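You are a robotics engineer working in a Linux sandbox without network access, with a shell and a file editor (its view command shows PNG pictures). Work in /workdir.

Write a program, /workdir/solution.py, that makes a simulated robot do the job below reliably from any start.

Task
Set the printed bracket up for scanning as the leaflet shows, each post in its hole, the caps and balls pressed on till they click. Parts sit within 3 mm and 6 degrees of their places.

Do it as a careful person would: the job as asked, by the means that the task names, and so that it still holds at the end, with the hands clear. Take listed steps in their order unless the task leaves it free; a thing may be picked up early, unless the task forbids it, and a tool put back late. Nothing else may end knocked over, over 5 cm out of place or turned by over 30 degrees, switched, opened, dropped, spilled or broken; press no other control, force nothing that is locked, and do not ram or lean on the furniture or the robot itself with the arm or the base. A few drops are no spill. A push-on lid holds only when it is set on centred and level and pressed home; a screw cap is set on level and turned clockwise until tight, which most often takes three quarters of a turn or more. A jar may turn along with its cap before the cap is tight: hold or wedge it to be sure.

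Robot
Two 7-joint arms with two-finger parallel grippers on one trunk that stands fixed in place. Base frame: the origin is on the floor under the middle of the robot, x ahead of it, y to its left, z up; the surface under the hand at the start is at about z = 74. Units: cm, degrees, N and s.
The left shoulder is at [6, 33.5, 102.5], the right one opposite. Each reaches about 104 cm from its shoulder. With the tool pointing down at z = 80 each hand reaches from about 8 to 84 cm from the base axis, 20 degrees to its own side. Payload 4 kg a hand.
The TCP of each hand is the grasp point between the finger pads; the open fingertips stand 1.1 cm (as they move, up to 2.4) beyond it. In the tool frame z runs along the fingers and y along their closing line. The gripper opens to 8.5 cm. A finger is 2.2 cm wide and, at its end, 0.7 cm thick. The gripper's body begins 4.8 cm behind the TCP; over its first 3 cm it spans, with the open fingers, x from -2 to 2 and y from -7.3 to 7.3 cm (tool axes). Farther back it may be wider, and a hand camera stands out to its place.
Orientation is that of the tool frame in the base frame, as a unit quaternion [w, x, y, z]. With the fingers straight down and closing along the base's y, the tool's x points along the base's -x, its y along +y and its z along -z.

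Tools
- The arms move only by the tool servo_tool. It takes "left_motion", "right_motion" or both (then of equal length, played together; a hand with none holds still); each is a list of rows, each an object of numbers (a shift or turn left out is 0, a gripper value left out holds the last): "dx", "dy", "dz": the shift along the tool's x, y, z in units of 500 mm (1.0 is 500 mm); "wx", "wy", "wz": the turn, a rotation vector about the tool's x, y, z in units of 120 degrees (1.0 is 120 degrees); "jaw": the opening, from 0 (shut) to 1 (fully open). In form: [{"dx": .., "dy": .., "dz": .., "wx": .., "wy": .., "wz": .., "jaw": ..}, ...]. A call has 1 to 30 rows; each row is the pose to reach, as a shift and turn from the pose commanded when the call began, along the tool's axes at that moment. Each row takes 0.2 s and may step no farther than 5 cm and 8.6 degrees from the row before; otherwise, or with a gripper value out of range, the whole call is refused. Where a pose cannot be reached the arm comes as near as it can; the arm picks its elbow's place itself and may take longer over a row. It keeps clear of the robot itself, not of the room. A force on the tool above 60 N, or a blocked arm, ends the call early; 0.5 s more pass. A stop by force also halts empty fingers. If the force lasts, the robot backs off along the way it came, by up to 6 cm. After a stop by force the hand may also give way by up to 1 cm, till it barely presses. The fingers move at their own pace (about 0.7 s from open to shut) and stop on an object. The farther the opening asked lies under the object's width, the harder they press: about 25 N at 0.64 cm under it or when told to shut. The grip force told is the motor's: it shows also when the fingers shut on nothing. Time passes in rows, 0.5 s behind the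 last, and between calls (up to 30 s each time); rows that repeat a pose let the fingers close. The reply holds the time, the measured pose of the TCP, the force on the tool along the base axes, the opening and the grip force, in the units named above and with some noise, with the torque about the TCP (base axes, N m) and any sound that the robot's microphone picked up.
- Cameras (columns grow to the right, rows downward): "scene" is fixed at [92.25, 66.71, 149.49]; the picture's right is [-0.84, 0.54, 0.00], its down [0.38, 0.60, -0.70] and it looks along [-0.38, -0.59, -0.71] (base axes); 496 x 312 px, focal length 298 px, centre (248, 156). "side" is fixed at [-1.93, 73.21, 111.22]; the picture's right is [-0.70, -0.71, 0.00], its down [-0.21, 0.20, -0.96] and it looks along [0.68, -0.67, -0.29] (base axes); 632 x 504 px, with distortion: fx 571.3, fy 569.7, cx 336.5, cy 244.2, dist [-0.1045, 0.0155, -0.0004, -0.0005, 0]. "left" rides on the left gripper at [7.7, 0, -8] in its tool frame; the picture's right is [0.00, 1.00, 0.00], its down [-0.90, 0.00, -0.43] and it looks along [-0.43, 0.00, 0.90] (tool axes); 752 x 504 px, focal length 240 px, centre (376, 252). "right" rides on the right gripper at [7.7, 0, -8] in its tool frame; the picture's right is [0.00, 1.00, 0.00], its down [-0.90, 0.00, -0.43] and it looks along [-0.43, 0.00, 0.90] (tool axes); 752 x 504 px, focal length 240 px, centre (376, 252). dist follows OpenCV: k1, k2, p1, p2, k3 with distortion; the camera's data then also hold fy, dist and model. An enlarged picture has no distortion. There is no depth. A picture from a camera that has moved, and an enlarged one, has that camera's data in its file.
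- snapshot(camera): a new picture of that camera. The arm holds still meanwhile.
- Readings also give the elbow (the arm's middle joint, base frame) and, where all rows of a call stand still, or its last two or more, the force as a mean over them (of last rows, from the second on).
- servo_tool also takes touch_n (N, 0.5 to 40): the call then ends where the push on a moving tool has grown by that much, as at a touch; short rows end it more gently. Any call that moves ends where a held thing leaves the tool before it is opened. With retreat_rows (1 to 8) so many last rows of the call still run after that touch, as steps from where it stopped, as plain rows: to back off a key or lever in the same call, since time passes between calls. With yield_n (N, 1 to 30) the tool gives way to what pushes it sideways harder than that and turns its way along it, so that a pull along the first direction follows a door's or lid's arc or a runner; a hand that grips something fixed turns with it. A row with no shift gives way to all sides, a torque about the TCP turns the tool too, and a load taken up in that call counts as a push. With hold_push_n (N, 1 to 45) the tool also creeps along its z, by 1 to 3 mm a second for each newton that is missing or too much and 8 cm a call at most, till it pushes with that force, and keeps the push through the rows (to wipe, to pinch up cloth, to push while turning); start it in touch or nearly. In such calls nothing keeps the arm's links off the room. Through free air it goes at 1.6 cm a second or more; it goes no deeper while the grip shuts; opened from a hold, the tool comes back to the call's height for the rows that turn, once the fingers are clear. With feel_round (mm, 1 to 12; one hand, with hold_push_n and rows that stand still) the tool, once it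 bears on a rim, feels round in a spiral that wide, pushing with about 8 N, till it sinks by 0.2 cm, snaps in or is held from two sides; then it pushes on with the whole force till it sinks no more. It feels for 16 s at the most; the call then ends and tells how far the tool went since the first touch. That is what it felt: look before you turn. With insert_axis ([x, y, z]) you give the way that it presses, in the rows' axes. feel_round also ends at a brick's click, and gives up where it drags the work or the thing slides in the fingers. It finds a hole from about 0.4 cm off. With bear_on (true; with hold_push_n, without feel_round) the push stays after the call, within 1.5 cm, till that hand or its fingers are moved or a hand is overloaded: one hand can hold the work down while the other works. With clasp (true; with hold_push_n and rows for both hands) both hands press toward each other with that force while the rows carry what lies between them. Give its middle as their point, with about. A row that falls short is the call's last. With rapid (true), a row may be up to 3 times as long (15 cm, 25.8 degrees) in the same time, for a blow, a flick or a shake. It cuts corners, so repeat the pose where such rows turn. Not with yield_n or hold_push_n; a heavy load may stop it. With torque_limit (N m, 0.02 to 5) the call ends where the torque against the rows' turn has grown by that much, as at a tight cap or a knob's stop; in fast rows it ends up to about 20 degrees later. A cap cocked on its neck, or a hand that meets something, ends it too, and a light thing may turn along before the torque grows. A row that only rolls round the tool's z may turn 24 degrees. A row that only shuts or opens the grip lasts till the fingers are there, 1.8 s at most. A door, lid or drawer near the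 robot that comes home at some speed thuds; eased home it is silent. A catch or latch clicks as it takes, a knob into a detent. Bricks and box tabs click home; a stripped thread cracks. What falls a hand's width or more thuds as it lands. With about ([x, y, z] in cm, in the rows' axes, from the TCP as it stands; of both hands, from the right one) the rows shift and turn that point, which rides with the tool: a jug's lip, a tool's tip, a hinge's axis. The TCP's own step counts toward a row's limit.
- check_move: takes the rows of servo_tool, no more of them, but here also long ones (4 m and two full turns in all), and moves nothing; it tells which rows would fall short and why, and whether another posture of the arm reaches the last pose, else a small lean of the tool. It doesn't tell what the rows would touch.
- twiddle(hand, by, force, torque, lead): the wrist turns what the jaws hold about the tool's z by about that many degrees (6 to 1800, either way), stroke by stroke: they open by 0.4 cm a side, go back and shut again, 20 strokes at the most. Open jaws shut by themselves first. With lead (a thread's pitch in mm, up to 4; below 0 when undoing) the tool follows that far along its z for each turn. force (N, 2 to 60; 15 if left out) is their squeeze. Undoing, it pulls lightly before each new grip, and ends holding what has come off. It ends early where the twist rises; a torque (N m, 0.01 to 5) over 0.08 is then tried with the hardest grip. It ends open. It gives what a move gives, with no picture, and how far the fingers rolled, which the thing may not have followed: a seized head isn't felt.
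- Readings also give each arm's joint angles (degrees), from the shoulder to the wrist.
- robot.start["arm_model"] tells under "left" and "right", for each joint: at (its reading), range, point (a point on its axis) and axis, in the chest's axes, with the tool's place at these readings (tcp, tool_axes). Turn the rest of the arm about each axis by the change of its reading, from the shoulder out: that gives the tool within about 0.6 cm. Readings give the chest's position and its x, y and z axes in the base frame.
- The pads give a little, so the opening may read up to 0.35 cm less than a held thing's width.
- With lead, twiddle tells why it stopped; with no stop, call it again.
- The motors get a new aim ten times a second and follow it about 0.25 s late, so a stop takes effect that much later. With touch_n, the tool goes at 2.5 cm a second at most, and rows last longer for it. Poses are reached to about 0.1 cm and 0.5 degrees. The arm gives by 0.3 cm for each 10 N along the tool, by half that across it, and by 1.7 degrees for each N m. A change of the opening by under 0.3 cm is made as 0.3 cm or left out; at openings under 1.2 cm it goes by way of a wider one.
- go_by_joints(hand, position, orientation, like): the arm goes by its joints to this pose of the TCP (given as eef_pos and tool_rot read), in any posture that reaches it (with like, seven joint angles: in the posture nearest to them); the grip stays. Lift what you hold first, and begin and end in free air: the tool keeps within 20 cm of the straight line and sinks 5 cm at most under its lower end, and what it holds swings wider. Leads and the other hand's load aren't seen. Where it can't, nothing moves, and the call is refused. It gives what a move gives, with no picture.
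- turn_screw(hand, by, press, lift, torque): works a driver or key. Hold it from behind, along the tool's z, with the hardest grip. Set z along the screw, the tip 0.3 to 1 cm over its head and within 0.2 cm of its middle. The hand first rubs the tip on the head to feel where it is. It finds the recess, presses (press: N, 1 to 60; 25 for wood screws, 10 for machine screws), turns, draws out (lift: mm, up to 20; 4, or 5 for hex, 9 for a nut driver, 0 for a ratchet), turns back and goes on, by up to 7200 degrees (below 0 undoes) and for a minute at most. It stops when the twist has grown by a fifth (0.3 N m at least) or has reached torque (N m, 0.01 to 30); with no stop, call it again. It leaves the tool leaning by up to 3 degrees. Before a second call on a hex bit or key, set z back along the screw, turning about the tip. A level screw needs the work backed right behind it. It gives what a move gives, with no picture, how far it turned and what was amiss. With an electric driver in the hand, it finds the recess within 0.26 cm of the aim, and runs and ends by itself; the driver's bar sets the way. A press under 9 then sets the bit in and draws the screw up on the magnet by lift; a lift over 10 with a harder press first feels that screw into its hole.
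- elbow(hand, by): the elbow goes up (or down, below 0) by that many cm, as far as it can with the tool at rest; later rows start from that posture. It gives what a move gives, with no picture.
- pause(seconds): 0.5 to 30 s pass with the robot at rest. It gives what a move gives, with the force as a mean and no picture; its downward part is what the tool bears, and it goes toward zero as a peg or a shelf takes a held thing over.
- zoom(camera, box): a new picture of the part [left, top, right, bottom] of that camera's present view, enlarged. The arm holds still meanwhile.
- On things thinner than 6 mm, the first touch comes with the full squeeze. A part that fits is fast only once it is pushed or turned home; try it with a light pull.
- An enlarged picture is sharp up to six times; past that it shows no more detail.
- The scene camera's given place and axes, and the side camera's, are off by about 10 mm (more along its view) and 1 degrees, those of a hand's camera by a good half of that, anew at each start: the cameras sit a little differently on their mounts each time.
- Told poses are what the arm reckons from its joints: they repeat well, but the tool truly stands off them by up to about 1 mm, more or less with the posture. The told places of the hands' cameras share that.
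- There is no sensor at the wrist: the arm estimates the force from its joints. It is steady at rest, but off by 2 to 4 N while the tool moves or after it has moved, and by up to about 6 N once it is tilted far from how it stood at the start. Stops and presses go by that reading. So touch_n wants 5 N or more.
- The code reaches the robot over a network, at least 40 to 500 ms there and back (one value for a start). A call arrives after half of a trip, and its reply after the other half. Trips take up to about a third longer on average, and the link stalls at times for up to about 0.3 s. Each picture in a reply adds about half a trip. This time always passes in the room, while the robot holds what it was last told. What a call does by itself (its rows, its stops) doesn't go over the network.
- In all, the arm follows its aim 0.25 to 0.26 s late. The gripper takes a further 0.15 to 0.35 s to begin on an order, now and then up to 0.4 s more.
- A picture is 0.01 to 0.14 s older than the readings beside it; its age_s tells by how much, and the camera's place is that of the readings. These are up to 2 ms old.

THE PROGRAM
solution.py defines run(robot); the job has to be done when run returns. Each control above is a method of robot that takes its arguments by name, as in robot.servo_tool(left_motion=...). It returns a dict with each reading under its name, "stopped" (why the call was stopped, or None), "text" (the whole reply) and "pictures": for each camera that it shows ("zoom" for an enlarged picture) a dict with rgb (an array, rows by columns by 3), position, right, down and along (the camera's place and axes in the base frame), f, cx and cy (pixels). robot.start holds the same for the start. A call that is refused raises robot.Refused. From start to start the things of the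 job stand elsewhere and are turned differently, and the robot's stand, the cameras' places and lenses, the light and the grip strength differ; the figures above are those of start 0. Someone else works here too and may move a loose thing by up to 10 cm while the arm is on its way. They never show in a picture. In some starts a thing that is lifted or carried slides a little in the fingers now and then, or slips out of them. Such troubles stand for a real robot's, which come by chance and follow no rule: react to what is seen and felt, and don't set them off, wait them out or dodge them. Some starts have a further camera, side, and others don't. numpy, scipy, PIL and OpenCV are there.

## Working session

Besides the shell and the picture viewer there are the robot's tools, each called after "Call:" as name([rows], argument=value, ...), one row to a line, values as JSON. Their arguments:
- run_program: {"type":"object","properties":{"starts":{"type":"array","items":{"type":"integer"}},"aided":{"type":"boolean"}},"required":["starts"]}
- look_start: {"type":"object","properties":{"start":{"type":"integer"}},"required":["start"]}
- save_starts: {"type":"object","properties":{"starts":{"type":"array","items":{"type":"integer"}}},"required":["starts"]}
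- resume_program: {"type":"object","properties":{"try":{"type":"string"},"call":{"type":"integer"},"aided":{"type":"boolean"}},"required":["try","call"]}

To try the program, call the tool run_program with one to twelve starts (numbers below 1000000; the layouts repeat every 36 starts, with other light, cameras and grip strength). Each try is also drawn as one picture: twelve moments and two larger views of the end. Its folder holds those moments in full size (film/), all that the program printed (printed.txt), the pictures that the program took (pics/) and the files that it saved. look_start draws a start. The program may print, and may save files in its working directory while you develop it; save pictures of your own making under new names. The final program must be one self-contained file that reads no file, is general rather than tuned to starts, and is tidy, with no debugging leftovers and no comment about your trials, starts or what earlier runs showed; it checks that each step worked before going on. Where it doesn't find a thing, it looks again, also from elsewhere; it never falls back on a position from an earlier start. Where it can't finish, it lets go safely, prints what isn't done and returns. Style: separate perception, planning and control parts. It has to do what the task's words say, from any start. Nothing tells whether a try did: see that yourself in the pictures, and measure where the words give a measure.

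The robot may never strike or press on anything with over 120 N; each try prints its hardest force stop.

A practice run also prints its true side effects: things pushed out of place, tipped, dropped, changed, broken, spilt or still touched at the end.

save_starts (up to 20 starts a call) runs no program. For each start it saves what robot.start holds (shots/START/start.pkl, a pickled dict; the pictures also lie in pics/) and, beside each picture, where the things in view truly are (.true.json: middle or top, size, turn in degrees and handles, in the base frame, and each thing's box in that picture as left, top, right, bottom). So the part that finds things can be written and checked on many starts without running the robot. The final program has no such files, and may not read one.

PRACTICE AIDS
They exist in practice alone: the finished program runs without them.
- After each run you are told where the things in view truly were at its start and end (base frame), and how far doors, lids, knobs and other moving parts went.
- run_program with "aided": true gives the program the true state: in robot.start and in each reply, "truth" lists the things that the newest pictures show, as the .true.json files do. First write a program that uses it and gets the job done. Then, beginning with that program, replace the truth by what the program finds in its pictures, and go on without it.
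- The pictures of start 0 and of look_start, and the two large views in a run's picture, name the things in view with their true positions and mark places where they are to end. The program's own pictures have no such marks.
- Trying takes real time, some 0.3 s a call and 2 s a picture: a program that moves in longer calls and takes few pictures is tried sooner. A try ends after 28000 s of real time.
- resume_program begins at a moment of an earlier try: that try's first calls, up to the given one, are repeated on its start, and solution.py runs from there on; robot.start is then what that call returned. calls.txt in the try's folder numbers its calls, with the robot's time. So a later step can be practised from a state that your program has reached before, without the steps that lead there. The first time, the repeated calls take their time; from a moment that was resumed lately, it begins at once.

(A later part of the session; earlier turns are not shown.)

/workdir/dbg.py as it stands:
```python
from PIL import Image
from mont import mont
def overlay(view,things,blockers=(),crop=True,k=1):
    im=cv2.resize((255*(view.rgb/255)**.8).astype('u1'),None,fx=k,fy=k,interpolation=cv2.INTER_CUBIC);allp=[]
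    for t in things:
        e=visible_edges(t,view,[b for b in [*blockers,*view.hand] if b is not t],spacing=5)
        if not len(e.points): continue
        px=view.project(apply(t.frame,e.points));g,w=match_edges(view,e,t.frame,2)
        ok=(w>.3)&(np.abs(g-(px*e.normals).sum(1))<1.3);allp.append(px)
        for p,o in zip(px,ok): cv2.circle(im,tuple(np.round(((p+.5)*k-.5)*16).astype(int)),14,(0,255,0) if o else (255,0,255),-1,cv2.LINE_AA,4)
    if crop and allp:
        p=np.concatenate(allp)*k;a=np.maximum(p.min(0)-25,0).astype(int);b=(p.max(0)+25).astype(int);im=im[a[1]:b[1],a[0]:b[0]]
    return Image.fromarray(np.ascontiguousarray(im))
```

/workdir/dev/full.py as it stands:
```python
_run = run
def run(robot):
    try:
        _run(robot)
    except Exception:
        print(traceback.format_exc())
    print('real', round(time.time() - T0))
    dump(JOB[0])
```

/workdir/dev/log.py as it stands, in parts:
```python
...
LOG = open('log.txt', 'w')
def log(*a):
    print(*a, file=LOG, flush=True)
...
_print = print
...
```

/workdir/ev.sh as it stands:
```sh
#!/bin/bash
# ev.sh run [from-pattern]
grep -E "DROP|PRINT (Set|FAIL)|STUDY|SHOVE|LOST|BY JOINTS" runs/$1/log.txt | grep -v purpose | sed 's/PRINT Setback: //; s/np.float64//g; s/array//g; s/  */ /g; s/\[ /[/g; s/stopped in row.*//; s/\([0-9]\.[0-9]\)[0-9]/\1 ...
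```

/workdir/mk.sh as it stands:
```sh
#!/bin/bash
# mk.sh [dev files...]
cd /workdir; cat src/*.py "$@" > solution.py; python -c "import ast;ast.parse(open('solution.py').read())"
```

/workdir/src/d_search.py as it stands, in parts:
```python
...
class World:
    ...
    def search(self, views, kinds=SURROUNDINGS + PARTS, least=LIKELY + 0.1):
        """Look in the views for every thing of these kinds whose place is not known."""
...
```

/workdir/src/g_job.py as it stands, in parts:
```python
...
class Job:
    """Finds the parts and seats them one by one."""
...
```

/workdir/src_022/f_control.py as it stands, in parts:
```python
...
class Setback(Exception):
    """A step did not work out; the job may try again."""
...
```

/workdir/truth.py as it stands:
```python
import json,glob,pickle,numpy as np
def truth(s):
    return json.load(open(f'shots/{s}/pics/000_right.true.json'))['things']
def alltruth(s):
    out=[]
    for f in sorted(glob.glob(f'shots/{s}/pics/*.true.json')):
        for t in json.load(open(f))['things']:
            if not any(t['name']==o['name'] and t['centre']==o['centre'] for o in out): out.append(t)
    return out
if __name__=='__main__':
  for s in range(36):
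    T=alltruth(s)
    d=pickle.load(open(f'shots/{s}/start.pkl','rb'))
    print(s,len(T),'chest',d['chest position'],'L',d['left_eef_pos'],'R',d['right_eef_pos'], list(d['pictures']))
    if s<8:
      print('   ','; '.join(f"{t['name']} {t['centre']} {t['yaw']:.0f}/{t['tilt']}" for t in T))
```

Call:
run_program(starts=[123,124,125,126,127,128])

```text
start 123: the program ran to its end; ended at 624 s after 333 calls; force stops 0; side effects: none; picture: runs/026_start123/film.png
truly, at the start (base frame, cm): hole plate middle [64.0, 4.7, 75.0], turned -93.0 degrees; rest post middle [65.3, 47.2, 76.1], turned -18.0 degrees; rest post middle [47.8, 23.1, 76.1], turned -68.0 degrees; rest post middle [47.0, 39.5, 76.1], turned -10.0 degrees; clamp post middle [50.1, 1.4, 76.9], turned 5.0 degrees; clamp post middle [78.7, 38.0, 76.9], turned 56.0 degrees; printed bracket middle [69.6, 26.1, 75.7], turned -106.0 degrees; clamp strap middle [74.7, -16.2, 74.5], turned -145.0 degrees; long stem middle [53.1, -17.9, 79.2], turned -88.0 degrees; long stem middle [53.4, -27.0, 79.2], turned -88.0 degrees; short stem middle [59.9, -29.8, 76.5], turned 16.0 degrees; target drum middle [65.7, -23.5, 75.9], turned -89.0 degrees; clamp cap middle [59.1, 41.4, 74.8], turned 168.0 degrees; clamp cap middle [81.1, 43.4, 74.8], turned -5.0 degrees; reference ball middle [36.1, -18.1, 75.3], turned -161.0 degrees; reference ball middle [77.8, -0.4, 75.3], turned 159.0 degrees
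truly, at the end (base frame, cm): hole plate middle [64.0, 4.7, 75.0], turned -93.0 degrees; rest post middle [62.2, 9.0, 76.9], turned -35.0 degrees; rest post middle [70.4, 4.4, 76.9], turned 19.0 degrees; rest post middle [61.8, 0.6, 76.9], turned -73.0 degrees; clamp post middle [66.3, 8.8, 77.7], turned -28.0 degrees; clamp post middle [65.9, 0.4, 77.7], turned 24.0 degrees; printed bracket middle [66.1, 4.6, 79.5], turned -93.0 degrees; clamp strap middle [66.1, 4.7, 79.1], turned -93.0 degrees; long stem middle [61.5, -3.5, 79.4], turned -76.0 degrees; long stem middle [70.7, 12.9, 79.4], turned 14.0 degrees; short stem middle [57.9, 9.2, 77.3], turned -1.0 degrees; target drum middle [69.9, -3.9, 76.7], turned -62.0 degrees; clamp cap middle [66.3, 8.8, 80.4], turned 121.0 degrees; clamp cap middle [65.9, 0.4, 80.4], turned -37.0 degrees; reference ball middle [57.9, 9.2, 80.8], turned -135.0 degrees; reference ball middle [70.7, 12.9, 85.0], turned 117.0 degrees
16 of 16 parts are on their seats.
real 1130

start 124: the program ran to its end; ended at 587 s after 322 calls; force stops 0; side effects: none; picture: runs/026_start124/film.png
truly, at the start (base frame, cm): hole plate middle [46.8, 3.8, 75.0], turned 14.0 degrees; rest post middle [67.1, 13.6, 76.1], turned 7.0 degrees; rest post middle [70.4, 7.5, 76.1], turned -113.0 degrees; rest post middle [79.8, 0.3, 76.1], turned 31.0 degrees; clamp post middle [73.5, 32.8, 76.9], turned 76.0 degrees; clamp post middle [69.1, -3.0, 76.9], turned 180.0 degrees; printed bracket middle [43.2, 30.8, 75.7], turned 76.0 degrees; clamp strap middle [68.4, -16.3, 74.5], turned -8.0 degrees; long stem middle [54.7, -22.4, 79.2], turned -88.0 degrees; long stem middle [55.0, -31.6, 79.2], turned -88.0 degrees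; short stem middle [79.2, -5.1, 76.5], turned -35.0 degrees; target drum middle [46.0, -33.4, 75.9], turned -117.0 degrees; clamp cap middle [67.6, 47.3, 74.8], turned -66.0 degrees; clamp cap middle [74.0, 2.3, 74.8], turned -4.0 degrees; reference ball middle [73.6, -32.4, 75.3], turned -41.0 degrees; reference ball middle [54.1, -13.8, 75.3], turned -44.0 degrees
truly, at the end (base frame, cm): hole plate middle [46.8, 3.8, 75.0], turned 14.0 degrees; rest post middle [43.2, 0.8, 76.9], turned -9.0 degrees; rest post middle [51.3, 2.8, 76.9], turned -114.0 degrees; rest post middle [45.3, 10.0, 76.9], turned -60.0 degrees; clamp post middle [42.2, 4.9, 77.7], turned 60.0 degrees; clamp post middle [50.3, 6.9, 77.7], turned 173.0 degrees; printed bracket middle [46.3, 5.8, 79.5], turned 14.0 degrees; clamp strap middle [46.3, 5.8, 79.1], turned 14.0 degrees; long stem middle [55.5, 3.9, 79.4], turned -75.0 degrees; long stem middle [37.1, 7.9, 79.4], turned -44.0 degrees; short stem middle [44.3, -3.3, 77.3], turned 40.0 degrees; target drum middle [53.4, 12.0, 76.7], turned 21.0 degrees; clamp cap middle [42.2, 4.9, 80.4], turned -112.0 degrees; clamp cap middle [50.3, 6.9, 80.4], turned -66.0 degrees; reference ball middle [55.5, 3.9, 85.0], turned -76.0 degrees; reference ball middle [44.3, -3.3, 80.8], turned -77.0 degrees
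16 of 16 parts are on their seats.
real 1013

start 125: the program ran to its end; ended at 712 s after 366 calls; force stops 0; side effects: none; picture: runs/026_start125/film.png
truly, at the start (base frame, cm): hole plate middle [66.8, -0.3, 75.0], turned -75.0 degrees; rest post middle [66.4, 33.9, 76.1], turned 165.0 degrees; rest post middle [45.7, 11.9, 76.1], turned 47.0 degrees; rest post middle [63.8, 28.0, 75.1], turned -108.0 degrees; clamp post middle [72.3, 39.3, 76.9], turned -31.0 degrees; clamp post middle [51.0, 38.4, 76.9], turned -39.0 degrees; printed bracket middle [70.5, 21.7, 75.7], turned -87.0 degrees; clamp strap middle [40.0, -2.4, 74.5], turned 31.0 degrees; long stem middle [53.7, -19.4, 79.2], turned -76.0 degrees; long stem middle [56.0, -28.3, 79.2], turned -76.0 degrees; short stem middle [66.2, -30.5, 76.5], turned -168.0 degrees; target drum middle [44.4, -26.9, 75.9], turned -135.0 degrees; clamp cap middle [41.6, 21.1, 74.8], turned 126.0 degrees; clamp cap middle [73.7, 45.1, 74.8], turned -94.0 degrees; reference ball middle [72.7, -37.7, 75.3], turned 62.0 degrees; reference ball middle [73.2, -27.8, 75.3], turned -85.0 degrees
truly, at the end (base frame, cm): hole plate middle [66.8, -0.3, 75.0], turned -75.0 degrees; rest post middle [63.6, 3.1, 76.9], turned 151.0 degrees; rest post middle [65.9, -5.0, 76.9], turned -22.0 degrees; rest post middle [72.9, 1.3, 76.9], turned -154.0 degrees; clamp post middle [67.7, 4.3, 77.7], turned -75.0 degrees; clamp post middle [69.9, -3.8, 77.7], turned -166.0 degrees; printed bracket middle [68.7, 0.1, 79.5], turned -75.0 degrees; clamp strap middle [68.8, 0.3, 79.1], turned 106.0 degrees; long stem middle [70.6, 9.4, 79.4], turned -61.0 degrees; long stem middle [67.0, -9.0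, 79.4], turned -90.0 degrees; short stem middle [59.6, 2.1, 77.3], turned -153.0 degrees; target drum middle [75.1, -6.8, 76.7], turned 16.0 degrees; clamp cap middle [69.9, -3.8, 80.4], turned -113.0 degrees; clamp cap middle [67.7, 4.3, 80.4], turned -139.0 degrees; reference ball middle [59.6, 2.1, 80.8], turned 133.0 degrees; reference ball middle [67.0, -9.0, 85.0], turned -106.0 degrees
16 of 16 parts are on their seats.
real 1154

start 126: the program ran to its end; ended at 709 s after 350 calls; force stops 0; side effects: none; picture: runs/026_start126/film.png
truly, at the start (base frame, cm): hole plate middle [68.3, 7.8, 75.0], turned -98.0 degrees; rest post middle [79.1, 31.8, 76.1], turned -127.0 degrees; rest post middle [70.0, 35.8, 76.1], turned -101.0 degrees; rest post middle [45.2, 5.7, 76.1], turned -50.0 degrees; clamp post middle [72.3, 25.3, 76.9], turned 97.0 degrees; clamp post middle [45.8, 36.8, 76.9], turned -29.0 degrees; printed bracket middle [42.8, 18.9, 75.7], turned 53.0 degrees; clamp strap middle [48.4, -8.4, 74.5], turned -134.0 degrees; long stem middle [56.3, -19.2, 79.2], turned -92.0 degrees; long stem middle [56.0, -28.4, 79.2], turned -92.0 degrees; short stem middle [70.7, -11.6, 76.5], turned -59.0 degrees; target drum middle [76.1, -32.1, 75.9], turned 133.0 degrees; clamp cap middle [84.6, 34.5, 74.8], turned -68.0 degrees; clamp cap middle [58.4, 43.2, 74.8], turned -128.0 degrees; reference ball middle [82.4, -24.9, 75.3], turned -152.0 degrees; reference ball middle [67.0, -34.3, 75.3], turned 84.0 degrees
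truly, at the end (base frame, cm): hole plate middle [68.3, 7.8, 75.0], turned -98.0 degrees; rest post middle [74.6, 7.0, 76.9], turned -150.0 degrees; rest post middle [66.8, 12.2, 76.9], turned -124.0 degrees; rest post middle [65.7, 3.9, 76.9], turned -27.0 degrees; clamp post middle [71.0, 11.7, 77.7], turned 90.0 degrees; clamp post middle [69.8, 3.3, 77.7], turned -156.0 degrees; printed bracket middle [70.3, 7.5, 79.5], turned -97.0 degrees; clamp strap middle [70.4, 7.5, 79.1], turned -97.0 degrees; long stem middle [75.7, 15.3, 79.4], turned -54.0 degrees; long stem middle [65.1, -0.3, 79.4], turned -69.0 degrees; short stem middle [62.6, 12.8, 77.3], turned -96.0 degrees; target drum middle [73.5, -1.4, 76.7], turned 140.0 degrees; clamp cap middle [69.8, 3.3, 80.4], turned -91.0 degrees; clamp cap middle [71.0, 11.7, 80.4], turned -152.0 degrees; reference ball middle [75.7, 15.3, 85.0], turned -97.0 degrees; reference ball middle [62.6, 12.8, 80.8], turned 158.0 degrees
16 of 16 parts are on their seats.
real 1220

start 127: the program ran to its end; ended at 631 s after 335 calls; force stops 0; side effects: none; picture: runs/026_start127/film.png
truly, at the start (base frame, cm): hole plate middle [42.2, 5.5, 75.0], turned -60.0 degrees; rest post middle [70.9, 29.0, 76.1], turned 65.0 degrees; rest post middle [69.7, 39.5, 76.1], turned -21.0 degrees; rest post middle [62.6, 40.1, 76.1], turned 112.0 degrees; clamp post middle [76.0, 23.8, 76.9], turned 170.0 degrees; clamp post middle [65.5, 30.4, 76.9], turned -91.0 degrees; printed bracket middle [83.6, 33.3, 75.7], turned -5.0 degrees; clamp strap middle [70.0, 1.7, 74.5], turned 105.0 degrees; long stem middle [47.9, -13.8, 79.2], turned -85.0 degrees; long stem middle [48.8, -22.9, 79.2],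 turned -85.0 degrees; short stem middle [61.2, -15.3, 76.5], turned -19.0 degrees; target drum middle [58.7, -32.0, 75.9], turned 124.0 degrees; clamp cap middle [73.3, 10.5, 74.8], turned 123.0 degrees; clamp cap middle [52.7, 43.2, 74.8], turned 110.0 degrees; reference ball middle [62.8, -6.2, 75.3], turned 61.0 degrees; reference ball middle [53.5, -35.2, 75.3], turned -88.0 degrees
truly, at the end (base frame, cm): hole plate middle [42.2, 5.5, 75.0], turned -60.0 degrees; rest post middle [42.4, 0.8, 76.9], turned 35.0 degrees; rest post middle [38.3, 8.1, 76.9], turned -36.0 degrees; rest post middle [47.6, 8.6, 76.9], turned 66.0 degrees; clamp post middle [46.1, 2.9, 77.7], turned -160.0 degrees; clamp post middle [41.9, 10.3, 77.7], turned -76.0 degrees; printed bracket middle [43.9, 6.4, 79.5], turned -60.0 degrees; clamp strap middle [44.0, 6.6, 79.1], turned 119.0 degrees; long stem middle [44.5, -2.8, 79.4], turned -70.0 degrees; long stem middle [43.5, 15.9, 79.4], turned -55.0 degrees; short stem middle [34.6, 6.1, 77.3], turned 56.0 degrees; target drum middle [51.8, 1.4, 76.7], turned 169.0 degrees; clamp cap middle [46.1, 2.9, 80.4], turned 34.0 degrees; clamp cap middle [41.9, 10.3, 80.4], turned 35.0 degrees; reference ball middle [34.6, 6.1, 80.8], turned 121.0 degrees; reference ball middle [44.5, -2.8, 85.0], turned -42.0 degrees
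16 of 16 parts are on their seats.
real 1086

start 128: the program ran to its end; ended at 611 s after 320 calls; force stops 0; side effects: none; picture: runs/026_start128/film.png
truly, at the start (base frame, cm): hole plate middle [69.3, 8.8, 75.0], turned -104.0 degrees; rest post middle [65.9, 50.7, 76.1], turned -37.0 degrees; rest post middle [85.2, 11.8, 76.1], turned -157.0 degrees; rest post middle [56.4, 24.1, 75.1], turned -19.0 degrees; clamp post middle [74.2, 46.6, 76.9], turned -27.0 degrees; clamp post middle [41.7, 24.4, 76.9], turned -88.0 degrees; printed bracket middle [75.7, 31.6, 75.7], turned 122.0 degrees; clamp strap middle [68.3, -24.3, 74.5], turned 103.0 degrees; long stem middle [57.5, -10.1, 79.2], turned -90.0 degrees; long stem middle [57.5, -19.3, 79.2], turned -90.0 degrees; short stem middle [53.5, -3.4, 76.5], turned -22.0 degrees; target drum middle [77.1, -15.8, 75.9], turned 147.0 degrees; clamp cap middle [68.5, 57.8, 74.8], turned 8.0 degrees; clamp cap middle [84.8, 45.8, 74.8], turned 164.0 degrees; reference ball middle [47.6, 9.5, 75.3], turned -99.0 degrees; reference ball middle [47.9, -7.1, 75.3], turned -64.0 degrees
truly, at the end (base frame, cm): hole plate middle [69.3, 8.8, 75.0], turned -104.0 degrees; rest post middle [68.3, 13.4, 76.9], turned -82.0 degrees; rest post middle [66.2, 5.3, 76.9], turned 143.0 degrees; rest post middle [75.4, 7.2, 76.9], turned -47.0 degrees; clamp post middle [72.3, 12.4, 77.7], turned -87.0 degrees; clamp post middle [70.2, 4.3, 77.7], turned 138.0 degrees; printed bracket middle [71.2, 8.3, 79.5], turned -104.0 degrees; clamp strap middle [71.3, 8.4, 79.1], turned 76.0 degrees; long stem middle [65.1, 1.2, 79.4], turned -90.0 degrees; long stem middle [77.4, 15.4, 79.4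], turned -45.0 degrees; short stem middle [64.2, 14.4, 77.3], turned 9.0 degrees; target drum middle [73.3, -0.9, 76.7], turned 163.0 degrees; clamp cap middle [72.3, 12.4, 80.4], turned -52.0 degrees; clamp cap middle [70.2, 4.3, 80.4], turned 89.0 degrees; reference ball middle [77.4, 15.4, 85.0], turned -151.0 degrees; reference ball middle [64.2, 14.4, 80.8], turned -106.0 degrees
16 of 16 parts are on their seats.
real 1016
```

```bash
cd /workdir && cp -r src src_026 && for s in 123 124 125 126 127 128; do echo "== $s"; ./ev.sh 026_start$s; grep -E "touch_n': (25|36)" runs/026_start$s/log.txt | sed 's/  */ /g; s/\[ /[/g' | cut -c1-150; grep -E "heard" runs/026_start$s/log.txt | grep -v touch_n| sed 's/  */ /g; s/\[ /[/g' | cut -c1-150; done
```

```text
== 123

 t301 l n12 {'touch_n': 25.0} at[66.23 8.85 82.09] e[0.41 -0.14 2.03] r0.3 w2.21 g23.8 F[-0.4, -0.6, 2.3] heard: snap stopped in row 12 : TOUCH
 t330 l n12 {'touch_n': 25.0} at[65.79 0.49 82.24] e[0.42 -0.21 1.96] r1.0 w2.21 g24.2 F[-1.7, 0.0, 23.3] heard: snap
 t487 l n12 {'touch_n': 25.0} at[57. 8.47 81.41] e[0.41 -0.2 1.39] r0.5 w2.75 g23.6 F[2.5, -0.9, 23.5] heard: snap
 t518 l n12 {'touch_n': 25.0} at[60.69 -4.34 85.9 ] e[0.41 -0.27 1.88] r0.4 w2.75 g23.7 F[0.0, -2.7, 2.0] heard: snap stopped in row 12 : TOUCH
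 t597 l n12 {'touch_n': 25.0} at[70.4 14.11 86.4 ] e[0.39 -0.01 2.11] r1.4 w2.69 g23.3 F[-0.1, -1.6, 1.3] heard: snap stopped in row 12 : TOUCH
== 124

 t572 l n12 {'touch_n': 25.0} at[36.42 6.84 86.45] e[0.38 -0.35 2.25] r0.2 w2.77 g26.8 F[0.8, -0.5, 0.8] heard: snap stopped in row 8 : TOUCH
 t313 l n3 {'hold_push_n': 14, 'feel_round': 3} at[42.21 4.78 82.25] e[-0.09 -0.06 -0.94] r0.7 w2.18 g26.6 F[-0.2, -1.1, 1.0] the left tool went since
== 125
 LOST [67.0, 20.3, 87.1] 0.0 ;the bracket is not in the fingers.; STUDY bracket [67.1 21.1 74.8 ] 0 -> [(([67.2 , 21.1, 74.7]), 0)] 0.9;
 t595 r n12 {'touch_n': 25.0} at[58.67 3. 81.86] e[0.37 0.27 1.79] r1.4 w2.77 g26.8 F[0.6, -2.1, 24.6] heard: snap
== 126

 t322 l n12 {'touch_n': 25.0} at[70.9 11.73 81.94] e[0.46 -0.14 1.82] r1.1 w2.2 g24.2 F[-0.6, 0.2, 20.9]
 t336 l n20 {'touch_n': 36.0} at[70.85 11.71 83.61] e[0.56 -0.21 3.22] r0.7 w0.0 g19.0 F[-1.4, -0.7, 4.1] heard: snap stopped in row 20 : TOUCH
 t363 l n12 {'touch_n': 25.0} at[69.58 3.72 82.2 ] e[0.4 -0.17 1.96] r0.8 w2.15 g23.8 F[-3.2, 1.0, 22.8] heard: snap
 t545 r n12 {'touch_n': 25.0} at[61.53 13.26 82.16] e[0.34 0.29 2.25] r0.7 w2.75 g24.0 F[-1.0, 1.0, 1.2] heard: snap stopped in row 12 : TOUCH
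 t592 r n12 {'touch_n': 25.0} at[65.35 -1.35 86.11] e[0.39 0.28 1.95] r1.2 w2.75 g24.1 F[-0.8, 1.3, 26.5] heard: snap
 t680 r n12 {'touch_n': 25.0} at[75.12 14.21 86.46] e[0.34 0.21 2.18] r1.3 w2.67 g23.4 F[1.1, 3.5, 23.4] heard: snap
== 127
 LOST [82.9, 30.2, 90.4] 1.4 ;the bracket is not in the fingers.; BY JOINTS left [67.2 30.5 98. ] [-1.6 43.6 -8.9 54.3 6.3 79.9 174. ]; STUDY bracket [83.3 30.3 74.8 ] 0 -> [(([83.4, 30.3, 74.8]), 0)] 0.9;
 t384 l n12 {'touch_n': 25.0} at[46.36 3.04 82.46] e[0.41 -0.26 2.27] r0.2 w2.21 g36.5 F[1.0, 0.7, 3.4] heard: snap stopped in row 9 : TOUCH
 t535 r n12 {'touch_n': 25.0} at[34.03 7.07 82.45] e[0.21 0.36 2.3 ] r0.0 w2.77 g36.7 F[1.4, -1.4, 2.0] heard: snap stopped in row 9 : TOUCH
 t574 r n12 {'touch_n': 25.0} at[45.33 -3.57 86.48] e[0.35 0.27 2.28] r0.3 w2.77 g36.4 F[0.4, 2.6, -1.3] heard: snap stopped in row 9 : TOUCH
 t608 r n12 {'touch_n': 25.0} at[44.17 14.97 86.43] e[0.29 0.35 2.25] r0.5 w2.77 g36.3 F[1.0, -1.2, -1.5] heard: snap stopped in row 12 : TOUCH
 t356 l n3 {'hold_push_n': 14, 'feel_round': 3} at[41.94 10.18 82.51] e[-0.05 0.15 -0.91] r0.4 w2.21 g36.7 F[-0.1, -1.1, 0.1] the left tool went since
== 128
 BY JOINTS left [63.3 10.2 98. ] [20.1 46.7 -3.3 47.7 2. 85.9 157.1];
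 t361 l n12 {'touch_n': 25.0} at[70.03 4.58 82.21] e[0.45 -0.17 2.01] r0.8 w2.2 g29.8 F[-4.4, 1.4, 26.0] heard: snap
 t526 r n12 {'touch_n': 25.0} at[64.06 13.33 82.35] e[0.32 0.31 2.23] r1.1 w2.77 g30.0 F[-1.4, -2.0, 25.5] heard: snap
 t596 l n12 {'touch_n': 25.0} at[76.42 14.79 86.44] e[0.48 -0.12 2.22] r1.5 w2.77 g29.9 F[-1.2, 0.8, 26.3] heard: snap
```

```bash
cd /workdir && cat dev/drop.py; cat > dev/abort.py <<'E'

def _no(self, *a, **k):
    raise Setback('forced')
Job.insert = _no
Job.put_back = _no
ATTEMPTS = 4
_print2 = _print
def print(*a, **k):
    _print(*a, **k)
    if 'file' not in k: _print('PRINT', *a, file=LOG, flush=True)
E
./mk.sh dev/log.py dev/full.py dev/abort.py
```

```text
RNG = np.random.default_rng()
DROP = {'armed': False}
DROP_SEATS = range(16)
_follow = Hand.follow
def follow(self, poses, opening=None, aim=None, **o):
    if DROP['armed'] and self.load and len(poses) > 8 and not o:
        DROP['armed'] = False
        poses = np.asarray(poses)
        far = np.linalg.norm(poses[:, :2, 3] - poses[-1, :2, 3], axis=1)
        d = RNG.uniform(0, 14)
        k = int(np.clip(np.argmax(far <= d) - 2, 1, len(poses) - 3))
        first = max(k - 8, 0)
        if first: _follow(self, poses[:first])
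        steps = inverse(self.tool) @ poses[first:k + 5]
        rows = [dict(zip(('dx', 'dy', 'dz', 'wx', 'wy', 'wz'), map(float, [*s[:3, 3] / 50, *to_rotvec(s[:3, :3]) / 120]))) for s in steps]
        rows[k - first]['jaw'] = (self.load.kind.width + 0.6) / JAW_SPAN
        log('  DROP', self.load.kind.name, round(d, 1), poses[k + 2][:3, 3])
        self.readings.update(self.robot.servo_tool(**{f'{self.side}_motion': rows}))
        self.release()
        raise Setback('dropped on purpose')
    return _follow(self, poses, opening, aim, **o)
Hand.follow = follow
DONE = set()
_line_up = Job.line_up
def line_up(self, seat):
    if SEATS.index(seat) in DROP_SEATS and seat not in DONE:
        DONE.add(seat); DROP['armed'] = True
    try:
        return _line_up(self, seat)
    finally:
        DROP['armed'] = False
Job.line_up = line_up
def assemble(self):
    for i, seat in enumerate(SEATS):
        if seat.kind is BALL and SEATS[i - 3] not in self.world.seated: continue
        if not self.persist(self.place, seat):
            print('FAILED', i, seat.kind.name)
            self.persist(self.withdraw)
            if i < 7: return
    self.persist(self.inspect)
Job.assemble = assemble
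ATTEMPTS = 8
```

Call:
run_program(starts=[3])

```text
start 3: the program ran to its end; ended at 129 s after 41 calls; force stops 0; side effects: none; picture: runs/027_start3/film.png
truly, at the start (base frame, cm): hole plate middle [53.3, -9.0, 75.0], turned 70.0 degrees; rest post middle [65.2, 16.4, 76.1], turned -105.0 degrees; rest post middle [73.4, 11.2, 76.1], turned -104.0 degrees; rest post middle [60.7, 25.9, 76.1], turned -167.0 degrees; clamp post middle [81.1, 9.4, 76.9], turned -160.0 degrees; clamp post middle [41.6, 8.6, 76.9], turned -172.0 degrees; printed bracket middle [65.9, 40.2, 75.7], turned 65.0 degrees; clamp strap middle [69.3, -35.9, 74.5], turned -25.0 degrees; long stem middle [56.4, -34.5, 79.2], turned -83.0 degrees; long stem middle [57.5, -43.6, 79.2], turned -83.0 degrees; short stem middle [67.2, -45.3, 76.5], turned 110.0 degrees; target drum middle [66.4, -27.1, 75.9], turned -100.0 degrees; clamp cap middle [52.1, 26.2, 74.8], turned -85.0 degrees; clamp cap middle [75.1, 0.4, 74.8], turned -102.0 degrees; reference ball middle [79.3, -4.9, 75.3], turned 170.0 degrees; reference ball middle [42.7, -46.3, 75.3], turned 69.0 degrees
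truly, at the end (base frame, cm): hole plate middle [53.3, -9.0, 75.0], turned 70.0 degrees; rest post middle [38.1, 0.0, 76.1], turned 165.0 degrees; rest post middle [73.4, 11.2, 76.1], turned -104.0 degrees; rest post middle [60.7, 25.9, 76.1], turned -167.0 degrees; clamp post middle [81.1, 9.4, 76.9], turned -160.0 degrees; clamp post middle [41.6, 8.6, 76.9], turned -172.0 degrees; printed bracket middle [65.9, 40.2, 75.7], turned 65.0 degrees; clamp strap middle [69.3, -35.9, 74.5], turned -25.0 degrees; long stem middle [56.4, -34.5, 79.2], turned -83.0 degrees; long stem middle [57.5, -43.6, 79.2], turned -83.0 degrees; short stem middle [67.2, -45.3, 76.5], turned 110.0 degrees; target drum middle [66.4, -27.1, 75.9], turned -100.0 degrees; clamp cap middle [52.1, 26.2, 74.8], turned -85.0 degrees; clamp cap middle [75.1, 0.4, 74.8], turned -102.0 degrees; reference ball middle [79.3, -4.9, 75.3], turned 170.0 degrees; reference ball middle [42.7, -46.3, 75.3], turned 69.0 degrees
Setback: forced.
Setback: forced.
Setback: forced.
Setback: forced.
Setback: forced.
Setback: forced.
Not done: step 1, a rest post is not on its seat.
Not done: step 1, a rest post is not on its seat.
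Not done: step 1, a rest post is not on its seat.
Not done: step 2, a clamp post is not on its seat.
Not done: step 2, a clamp post is not on its seat.
Not done: step 3, a bracket is not on its seat.
Not done: step 4, a strap is not on its seat.
Not done: step 5, a cap is not on its seat.
Not done: step 5, a cap is not on its seat.
Not done: step 6, a target drum is not on its seat.
Not done: step 7, a short stem is not on its seat.
Not done: step 7, a long stem is not on its seat.
Not done: step 7, a long stem is not on its seat.
Not done: step 8, a ball is not on its seat.
Not done: step 8, a ball is not on its seat.
Not done: step 8, a ball is not on its seat.
0 of 16 parts are on their seats.
real 180
```

```bash
cd /workdir && ./mk.sh dev/log.py dev/full.py dev/drop.py
```

```text
(no output)
```

Call:
run_program(starts=[42,45,46,47,48,49])

```text
start 42: the program ran to its end; ended at 2220 s after 917 calls; force stops 0; side effects: none; picture: runs/028_start42/film.png
truly, at the start (base frame, cm): hole plate middle [62.3, 2.4, 75.0], turned -98.0 degrees; rest post middle [67.1, 24.6, 76.1], turned 22.0 degrees; rest post middle [39.4, 24.0, 76.1], turned 155.0 degrees; rest post middle [41.8, 29.0, 76.1], turned 119.0 degrees; clamp post middle [76.9, 8.3, 76.9], turned -38.0 degrees; clamp post middle [48.3, 8.3, 76.9], turned -156.0 degrees; printed bracket middle [82.5, 32.6, 75.7], turned -75.0 degrees; clamp strap middle [52.2, -15.1, 74.5], turned 172.0 degrees; long stem middle [51.1, -24.4, 79.2], turned -85.0 degrees; long stem middle [51.9, -33.6, 79.2], turned -85.0 degrees; short stem middle [61.4, -24.2, 76.5], turned 45.0 degrees; target drum middle [38.3, 1.7, 75.9], turned -121.0 degrees; clamp cap middle [66.1, 35.2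, 74.8], turned -61.0 degrees; clamp cap middle [44.5, 12.6, 74.8], turned 98.0 degrees; reference ball middle [74.3, -20.4, 75.3], turned -141.0 degrees; reference ball middle [70.1, -14.0, 75.3], turned -85.0 degrees
truly, at the end (base frame, cm): hole plate middle [62.3, 2.4, 75.0], turned -98.0 degrees; rest post middle [59.6, -1.5, 76.9], turned -40.0 degrees; rest post middle [68.5, 1.5, 76.9], turned 48.0 degrees; rest post middle [60.8, 6.8, 76.9], turned 126.0 degrees; clamp post middle [64.9, 6.2, 77.7], turned -30.0 degrees; clamp post middle [63.8, -2.1, 77.7], turned 23.0 degrees; printed bracket middle [64.3, 2.0, 79.5], turned -98.0 degrees; clamp strap middle [64.4, 2.1, 79.1], turned -98.0 degrees; long stem middle [69.6, 9.9, 79.4], turned -132.0 degrees; long stem middle [59.1, -5.6, 79.4], turned -47.0 degrees; short stem middle [56.6, 7.4, 77.3], turned 48.0 degrees; target drum middle [67.4, -6.8, 76.7], turned 157.0 degrees; clamp cap middle [63.8, -2.1, 80.4], turned -116.0 degrees; clamp cap middle [64.9, 6.2, 80.4], turned 61.0 degrees; reference ball middle [69.6, 9.9, 85.0], turned 136.0 degrees; reference ball middle [59.1, -5.6, 85.0], turned 139.0 degrees
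16 of 16 parts are on their seats.
real 3210

start 45: the program ran to its end; ended at 2233 s after 746 calls; force stops 0; side effects: none; picture: runs/028_start45/film.png
truly, at the start (base frame, cm): hole plate middle [68.9, -7.9, 75.0], turned 93.0 degrees; rest post middle [77.4, 8.2, 76.1], turned -21.0 degrees; rest post middle [45.6, 5.7, 76.1], turned 28.0 degrees; rest post middle [69.2, 17.5, 76.1], turned -20.0 degrees; clamp post middle [47.8, 26.4, 76.9], turned 92.0 degrees; clamp post middle [50.7, 4.5, 76.9], turned 152.0 degrees; printed bracket middle [73.6, 40.3, 75.7], turned -16.0 degrees; clamp strap middle [73.8, -48.5, 74.5], turned -120.0 degrees; long stem middle [49.0, -23.4, 79.2], turned -100.0 degrees; long stem middle [47.3, -32.4, 79.2], turned -100.0 degrees; short stem middle [50.2, -16.3, 76.5], turned -161.0 degrees; target drum middle [63.3, -48.0, 75.9], turned -88.0 degrees; clamp cap middle [75.3, 29.1, 74.8], turned -117.0 degrees; clamp cap middle [56.2, 34.6, 74.8], turned -176.0 degrees; reference ball middle [73.2, -29.7, 75.3], turned 43.0 degrees; reference ball middle [46.8, -9.3, 75.3], turned -65.0 degrees
truly, at the end (base frame, cm): hole plate middle [68.9, -7.9, 75.0], turned 93.0 degrees; rest post middle [70.7, -3.6, 76.9], turned -32.0 degrees; rest post middle [71.2, -12.0, 76.9], turned -27.0 degrees; rest post middle [62.6, -8.3, 76.9], turned 134.0 degrees; clamp post middle [66.5, -3.9, 77.7], turned 15.0 degrees; clamp post middle [67.0, -12.3, 77.7], turned 155.0 degrees; printed bracket middle [75.6, -2.8, 81.4], turned 80.0 degrees; clamp strap middle [73.8, -48.5, 74.5], turned -120.0 degrees; long stem middle [49.0, -23.4, 79.2], turned -100.0 degrees; long stem middle [47.3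, -32.4, 79.2], turned -100.0 degrees; short stem middle [50.2, -16.3, 76.5], turned -161.0 degrees; target drum middle [63.3, -48.0, 75.9], turned -88.0 degrees; clamp cap middle [75.3, 29.1, 74.8], turned -117.0 degrees; clamp cap middle [56.2, 34.6, 74.8], turned -176.0 degrees; reference ball middle [73.2, -29.7, 75.3], turned 43.0 degrees; reference ball middle [46.8, -9.3, 75.3], turned -65.0 degrees
FAILED 5 bracket
5 of 16 parts are on their seats.
real 2667

start 46: the program ran to its end; ended at 3308 s after 1168 calls; force stops 0; side effects: sc target on the floor; picture: runs/028_start46/film.png
truly, at the start (base frame, cm): hole plate middle [62.1, 6.5, 75.0], turned 88.0 degrees; rest post middle [46.6, -2.2, 76.1], turned 118.0 degrees; rest post middle [57.1, 41.9, 76.1], turned 131.0 degrees; rest post middle [62.0, 28.2, 76.1], turned 171.0 degrees; clamp post middle [83.5, 33.5, 76.9], turned -135.0 degrees; clamp post middle [73.5, 50.1, 76.9], turned -72.0 degrees; printed bracket middle [72.4, 28.9, 75.7], turned -138.0 degrees; clamp strap middle [63.0, -16.8, 74.5], turned -101.0 degrees; long stem middle [53.7, -11.5, 79.2], turned -86.0 degrees; long stem middle [54.2, -20.7, 79.2], turned -86.0 degrees; short stem middle [54.3, -33.1, 76.5], turned -136.0 degrees; target drum middle [44.9, 3.0, 75.9], turned -157.0 degrees; clamp cap middle [68.0, 39.8, 74.8], turned -84.0 degrees; clamp cap middle [63.1, 43.8, 74.8], turned -113.0 degrees; reference ball middle [66.5, -26.3, 75.3], turned 128.0 degrees; reference ball middle [46.8, -29.0, 75.3], turned -128.0 degrees
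truly, at the end (base frame, cm): hole plate middle [62.1, 6.5, 75.0], turned 88.0 degrees; rest post middle [64.3, 10.6, 76.9], turned 120.0 degrees; rest post middle [55.7, 6.7, 76.9], turned 70.0 degrees; rest post middle [64.0, 2.2, 76.9], turned 126.0 degrees; clamp post middle [59.9, 2.4, 77.7], turned -121.0 degrees; clamp post middle [60.1, 10.8, 77.7], turned 159.0 degrees; printed bracket middle [60.0, 6.5, 79.5], turned 88.0 degrees; clamp strap middle [60.0, 6.6, 79.1], turned -91.0 degrees; long stem middle [55.5, -1.7, 79.4], turned 160.0 degrees; long stem middle [64.4, 14.8, 79.4], turned 16.0 degrees; short stem middle [68.2, 2.1, 77.3], turned 105.0 degrees; target drum middle [-46.0, 98.6, 1.5], turned -45.0 degrees; clamp cap middle [59.9, 2.4, 80.4], turned -101.0 degrees; clamp cap middle [60.1, 10.8, 80.4], turned -88.0 degrees; reference ball middle [68.2, 2.1, 80.8], turned -148.0 degrees; reference ball middle [55.5, -1.7, 85.0], turned 2.0 degrees
FAILED 9 target drum
15 of 16 parts are on their seats.
real 4261

start 47: the program ran to its end; ended at 4353 s after 1501 calls; force stops 0; side effects: none; picture: runs/028_start47/film.png
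truly, at the start (base frame, cm): hole plate middle [54.9, -0.4, 75.0], turned -172.0 degrees; rest post middle [69.6, 37.9, 76.1], turned -151.0 degrees; rest post middle [71.2, 4.7, 76.1], turned -25.0 degrees; rest post middle [55.3, 49.9, 76.1], turned 33.0 degrees; clamp post middle [54.3, 14.4, 76.9], turned -144.0 degrees; clamp post middle [63.9, 19.2, 76.9], turned -164.0 degrees; printed bracket middle [70.7, 27.6, 75.7], turned -88.0 degrees; clamp strap middle [42.9, -32.2, 74.5], turned 102.0 degrees; long stem middle [53.1, -22.9, 79.2], turned -72.0 degrees; long stem middle [55.9, -31.6, 79.2], turned -72.0 degrees; short stem middle [73.8, -14.6, 76.5], turned -58.0 degrees; target drum middle [51.0, -15.3, 75.9], turned -175.0 degrees; clamp cap middle [39.9, 36.0, 74.8], turned -122.0 degrees; clamp cap middle [80.0, 22.6, 74.8], turned -128.0 degrees; reference ball middle [71.9, -21.3, 75.3], turned 177.0 degrees; reference ball middle [74.3, -6.2, 75.3], turned 100.0 degrees
truly, at the end (base frame, cm): hole plate middle [54.9, -0.4, 75.0], turned -172.0 degrees; rest post middle [50.5, 1.1, 76.9], turned 20.0 degrees; rest post middle [55.8, -6.7, 76.9], turned -143.0 degrees; rest post middle [58.8, 2.2, 76.9], turned -4.0 degrees; clamp post middle [59.3, -2.0, 77.7], turned -137.0 degrees; clamp post middle [51.0, -3.0, 77.7], turned 63.0 degrees; printed bracket middle [55.2, -2.4, 79.5], turned -172.0 degrees; clamp strap middle [55.2, -2.5, 79.1], turned 7.0 degrees; long stem middle [46.3, 0.5, 79.4], turned -35.0 degrees; long stem middle [64.1, -5.6, 79.4], turned -94.0 degrees; short stem middle [65.2, -0.4, 77.1], turned -172.0 degrees; target drum middle [47.4, -7.8, 76.7], turned -26.0 degrees; clamp cap middle [51.0, -3.0,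 80.4], turned 164.0 degrees; clamp cap middle [59.3, -2.0, 80.4], turned -164.0 degrees; reference ball middle [48.1, 1.6, 77.8], turned 157.0 degrees; reference ball middle [46.3, 0.5, 85.0], turned 52.0 degrees
FAILED 15 ball
14 of 16 parts are on their seats.
real 5691

start 48: the program ran to its end; ended at 2284 s after 869 calls; force stops 0; side effects: none; picture: runs/028_start48/film.png
truly, at the start (base frame, cm): hole plate middle [68.5, -2.7, 75.0], turned 173.0 degrees; rest post middle [74.5, 15.8, 76.1], turned 142.0 degrees; rest post middle [64.6, 31.5, 76.1], turned 148.0 degrees; rest post middle [64.6, 38.2, 76.1], turned -59.0 degrees; clamp post middle [44.6, 3.5, 76.9], turned -121.0 degrees; clamp post middle [47.7, -13.9, 76.9], turned -137.0 degrees; printed bracket middle [83.2, 29.2, 75.7], turned -116.0 degrees; clamp strap middle [55.6, -35.3, 74.5], turned -102.0 degrees; long stem middle [47.1, -25.1, 79.2], turned -86.0 degrees; long stem middle [47.7, -34.2, 79.2], turned -86.0 degrees; short stem middle [73.8, -28.8, 76.5], turned -52.0 degrees; target drum middle [59.4, -45.3, 75.9], turned 158.0 degrees; clamp cap middle [47.7, 27.7, 74.8], turned 98.0 degrees; clamp cap middle [69.3, 15.2, 74.8], turned -83.0 degrees; reference ball middle [63.5, -33.9, 75.3], turned -31.0 degrees; reference ball middle [45.4, -4.2, 75.3], turned 141.0 degrees
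truly, at the end (base frame, cm): hole plate middle [68.5, -2.7, 75.0], turned 173.0 degrees; rest post middle [72.9, -1.1, 76.9], turned 135.0 degrees; rest post middle [64.6, -0.1, 76.9], turned -101.0 degrees; rest post middle [67.7, -8.9, 76.9], turned 56.0 degrees; clamp post middle [64.0, -4.3, 77.7], turned -18.0 degrees; clamp post middle [72.3, -5.3, 77.7], turned 117.0 degrees; printed bracket middle [68.3, -4.6, 79.5], turned 173.0 degrees; clamp strap middle [68.2, -4.8, 79.1], turned -7.0 degrees; long stem middle [60.4, 0.4, 79.4], turned -49.0 degrees; long stem middle [76.0, -10.0, 79.4], turned 7.0 degrees; short stem middle [73.4, 3.0, 77.3], turned -71.0 degrees; target drum middle [59.3, -7.9, 76.7], turned 176.0 degrees; clamp cap middle [62.6, -1.9, 76.8], turned 5.0 degrees; clamp cap middle [72.3, -5.3, 80.4], turned -11.0 degrees; reference ball middle [76.0, -10.0, 85.0], turned -140.0 degrees; reference ball middle [73.4, 3.0, 80.8], turned 156.0 degrees
FAILED 8 cap
15 of 16 parts are on their seats.
real 3670

start 49: the program ran to its end; ended at 3797 s after 1250 calls; force stops 0; side effects: none; picture: runs/028_start49/film.png
truly, at the start (base frame, cm): hole plate middle [52.3, -10.6, 75.0], turned 180.0 degrees; rest post middle [38.7, 6.4, 76.1], turned 141.0 degrees; rest post middle [50.3, 26.9, 76.1], turned -52.0 degrees; rest post middle [90.1, 33.2, 76.1], turned 53.0 degrees; clamp post middle [50.4, 19.5, 76.9], turned -178.0 degrees; clamp post middle [63.5, 1.7, 76.9], turned -179.0 degrees; printed bracket middle [76.5, 13.9, 75.7], turned -125.0 degrees; clamp strap middle [80.5, -1.8, 74.5], turned -142.0 degrees; long stem middle [55.3, -24.6, 79.2], turned -87.0 degrees; long stem middle [55.8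, -33.8, 79.2], turned -87.0 degrees; short stem middle [66.8, -41.4, 76.5], turned -31.0 degrees; target drum middle [74.8, -14.0, 75.9], turned -3.0 degrees; clamp cap middle [52.6, 32.0, 74.8], turned 170.0 degrees; clamp cap middle [70.0, 32.4, 74.8], turned 13.0 degrees; reference ball middle [74.2, -31.4, 75.3], turned -85.0 degrees; reference ball middle [67.9, -29.0, 75.3], turned 108.0 degrees
truly, at the end (base frame, cm): hole plate middle [52.3, -10.6, 75.0], turned 180.0 degrees; rest post middle [48.2, -8.4, 76.9], turned -46.0 degrees; rest post middle [56.6, -8.5, 76.9], turned -112.0 degrees; rest post middle [52.3, -16.9, 76.9], turned 164.0 degrees; clamp post middle [48.1, -12.7, 77.7], turned 56.0 degrees; clamp post middle [56.5, -12.7, 77.7], turned -165.0 degrees; printed bracket middle [52.4, -12.5, 79.5], turned 179.0 degrees; clamp strap middle [52.3, -12.7, 79.1], turned 0.0 degrees; long stem middle [44.8, -13.3, 76.8], turned -131.0 degrees; long stem middle [43.9, -8.4, 79.4], turned -42.0 degrees; short stem middle [56.5, -4.3, 77.3], turned -102.0 degrees; target drum middle [43.9, -16.8, 76.7], turned -171.0 degrees; clamp cap middle [48.1, -12.7, 80.4], turned 155.0 degrees; clamp cap middle [56.5, -12.7, 80.4], turned -27.0 degrees; reference ball middle [56.5, -4.3, 80.8], turned -59.0 degrees; reference ball middle [46.7, -10.3, 78.0], turned 127.0 degrees
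FAILED 12 long stem
14 of 16 parts are on their seats.
real 5138
```

```bash
cd /workdir; python - <<'E'
import re,glob
import numpy as np
for f in sorted(glob.glob('runs/0*/log.txt')):
    n=int(f.split('/')[1][:3])
    t=open(f).read()
    if 'DROP' in t or n<12: continue
    L=t.split('\n')
    for i,l in enumerate(L):
        if 'LOST' in l:
            p=np.array(eval(re.search(r'\[.*?\]',l).group(0)))
            seat=[x for x in L[:i] if x.startswith('SEAT')][-1]
            way=[x for x in L[:i] if x.startswith('  way')][-1]
            m=re.search(r'at\[(.*?)\]',way)
            q=np.array(list(map(float,m.group(1).split())))
            print(f.split('/')[1], seat[5:seat.index('#')], 'from pick %.0f up %.0f'%(np.linalg.norm((p-q)[:2]), p[2]-q[2]), end=' | ')
E
```

```text
013_start44 2 rest post  from pick 0 up 3 | 013_start57 1 rest post  from pick 39 up 4 | 014_start37 15 ball  from pick 46 up 7 | 014_start38 1 rest post  from pick 43 up 7 | 014_start53 6 strap  from pick 16 up 10 | 014_start65 15 ball  from pick 47 up 7 | 014_start65 15 ball  from pick 0 up 3 | 021_start118 2 rest post  from pick 7 up 2 | 021_start118 10 short stem  from pick 8 up 7 | 021_start34 2 rest post  from pick 29 up 8 | 021_start34 5 bracket  from pick 0 up 11 | 021_start34 6 strap  from pick 0 up 0 | 021_start34 6 strap  from pick 0 up 3 | 022_start120 1 rest post  from pick 0 up 3 | 022_start120 10 short stem  from pick 1 up 10 | 022_start120 15 ball  from pick 4 up 13 | 022_start121 3 clamp post  from pick 0 up 3 | 026_start125 5 bracket  from pick 1 up 10 | 026_start127 5 bracket  from pick 0 up 13 | 
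```

```bash
cd /workdir && cat lib.py | head -70; cat runs/028_start47/printed.txt | head
```

```text
import glob,json,pickle,time,sys,os
for f in sorted(glob.glob('/workdir/src/*.py')): exec(compile(open(f).read(),f,'exec'))
exec(open('/workdir/dbg.py').read())
from truth import alltruth
np.set_printoptions(precision=2,suppress=True,linewidth=200)
def q2R(q): return Rotation.from_quat([q[1],q[2],q[3],q[0]]).as_matrix()
NAMES={'hole plate':PLATE,'rest post':REST_POST,'clamp post':CLAMP_POST,'printed bracket':BRACKET,'clamp strap':STRAP,'long stem':LONG_STEM,'short stem':SHORT_STEM,'target drum':DRUM,'clamp cap':CAP,'reference ball':BALL}
def mid(t): c=t.kind.corners;return apply(t.frame,(c.min(0)+c.max(0))/2)
def compare(world,s,tol=1.):
    out=[];used=[]
    for t in alltruth(s%36):
        c=world.all_of(NAMES[t['name']]);d=[np.linalg.norm(mid(x)-t['centre']) for x in c]
        if not d or min(d)>tol: out.append(f"MISS {t['name']} {t['centre']} {min(d) if d else -1:.1f}")
        else: used.append(min(d))
    return out,used
def draw(view,things,k=1):
    im=np.ascontiguousarray(cv2.resize(view.rgb.astype('u1'),None,fx=k,fy=k))
    for t in things:
        e=visible_edges(t,view,view.hand,spacing=3)
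        for p in view.project(apply(t.frame,e.points)): cv2.circle(im,tuple(np.round((p+.5)*k-.5).astype(int)),0,(255,0,255),-1)
    return Image.fromarray(im)
KINDS={k.name:k for k in SURROUNDINGS+PARTS}
class LazyView(View):
    def __init__(s,p,*a):
        View.__init__(s,p,*a);del s.__dict__['rgb'];s.jpg=p['jpg']
    @property
    def rgb(s): return s.__dict__.get('rgb') if 'rgb' in s.__dict__ else cv2.imdecode(s.jpg,1).astype('f4')
    @rgb.setter
    def rgb(s,v): s.__dict__['rgb']=v
def load(run):
    d=pickle.load(open(glob.glob(f'/workdir/runs/{run}/log.pkl')[0],"rb"));vs=[]
    for i,v in enumerate(d['views']):
        w=LazyView(dict(rgb=np.zeros((504,752,3),'f4')[:,:,:],jpg=v['jpg'],f=v['f'],cx=v['cx'],cy=v['cy']),v['tool'],v['opening'],v['mount'],v['table']);w.size=np.array(w.rgb.shape[1::-1]);w.side=v['side'];w.index=i;w.t=v['t'];vs.append(w)
    return d,vs
def mk(t): return t and Thing(KINDS[t[0]],t[1])
def world_at(d,i):
    l,s,*tb=d['views'][i]['world'];return World([mk(t) for t in l],[SEATS[k] for k in s],*tb)
def show(run,idx,out='v/a.png',cols=3,w=500,raw=False):
    d,vs=load(run);ims=[]
    for i in idx:
        th=[mk(e[3] or e[2]) for e in d['events'] if e[1]==i];W=world_at(d,i)
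        ims.append(overlay(vs[i],[] if raw else th,[t for t in th if t.kind is not PLATE]+W.seated_things(),crop=False))
    mont(ims,out,cols,w,labels=list(idx))
def crops(items,out='v/a.png',cols=4,size=300):
    ims=[];cache={}
    for r,i,*name in items:
        if r not in cache: cache[r]=load(r)
        d,vs=cache[r];v=vs[i]
        for e in d['events']:
            if e[1]==i and e[0]!='plate' and (not name or e[2][0]==name[0]):
                t=mk(e[3] or e[2]);k=max(1,int(60/v.scale(t.centre)))
                im=overlay(v,[t],k=k);im.thumbnail((size,size));s=size/max(im.size);ims.append((im.resize((int(im.width*s),int(im.height*s))),f'{r[-2:]}:{i}'))
    mont([a for a,b in ims],out,cols,labels=[b for a,b in ims])
FAILED 15 ball
14 of 16 parts are on their seats.
real 5691
```

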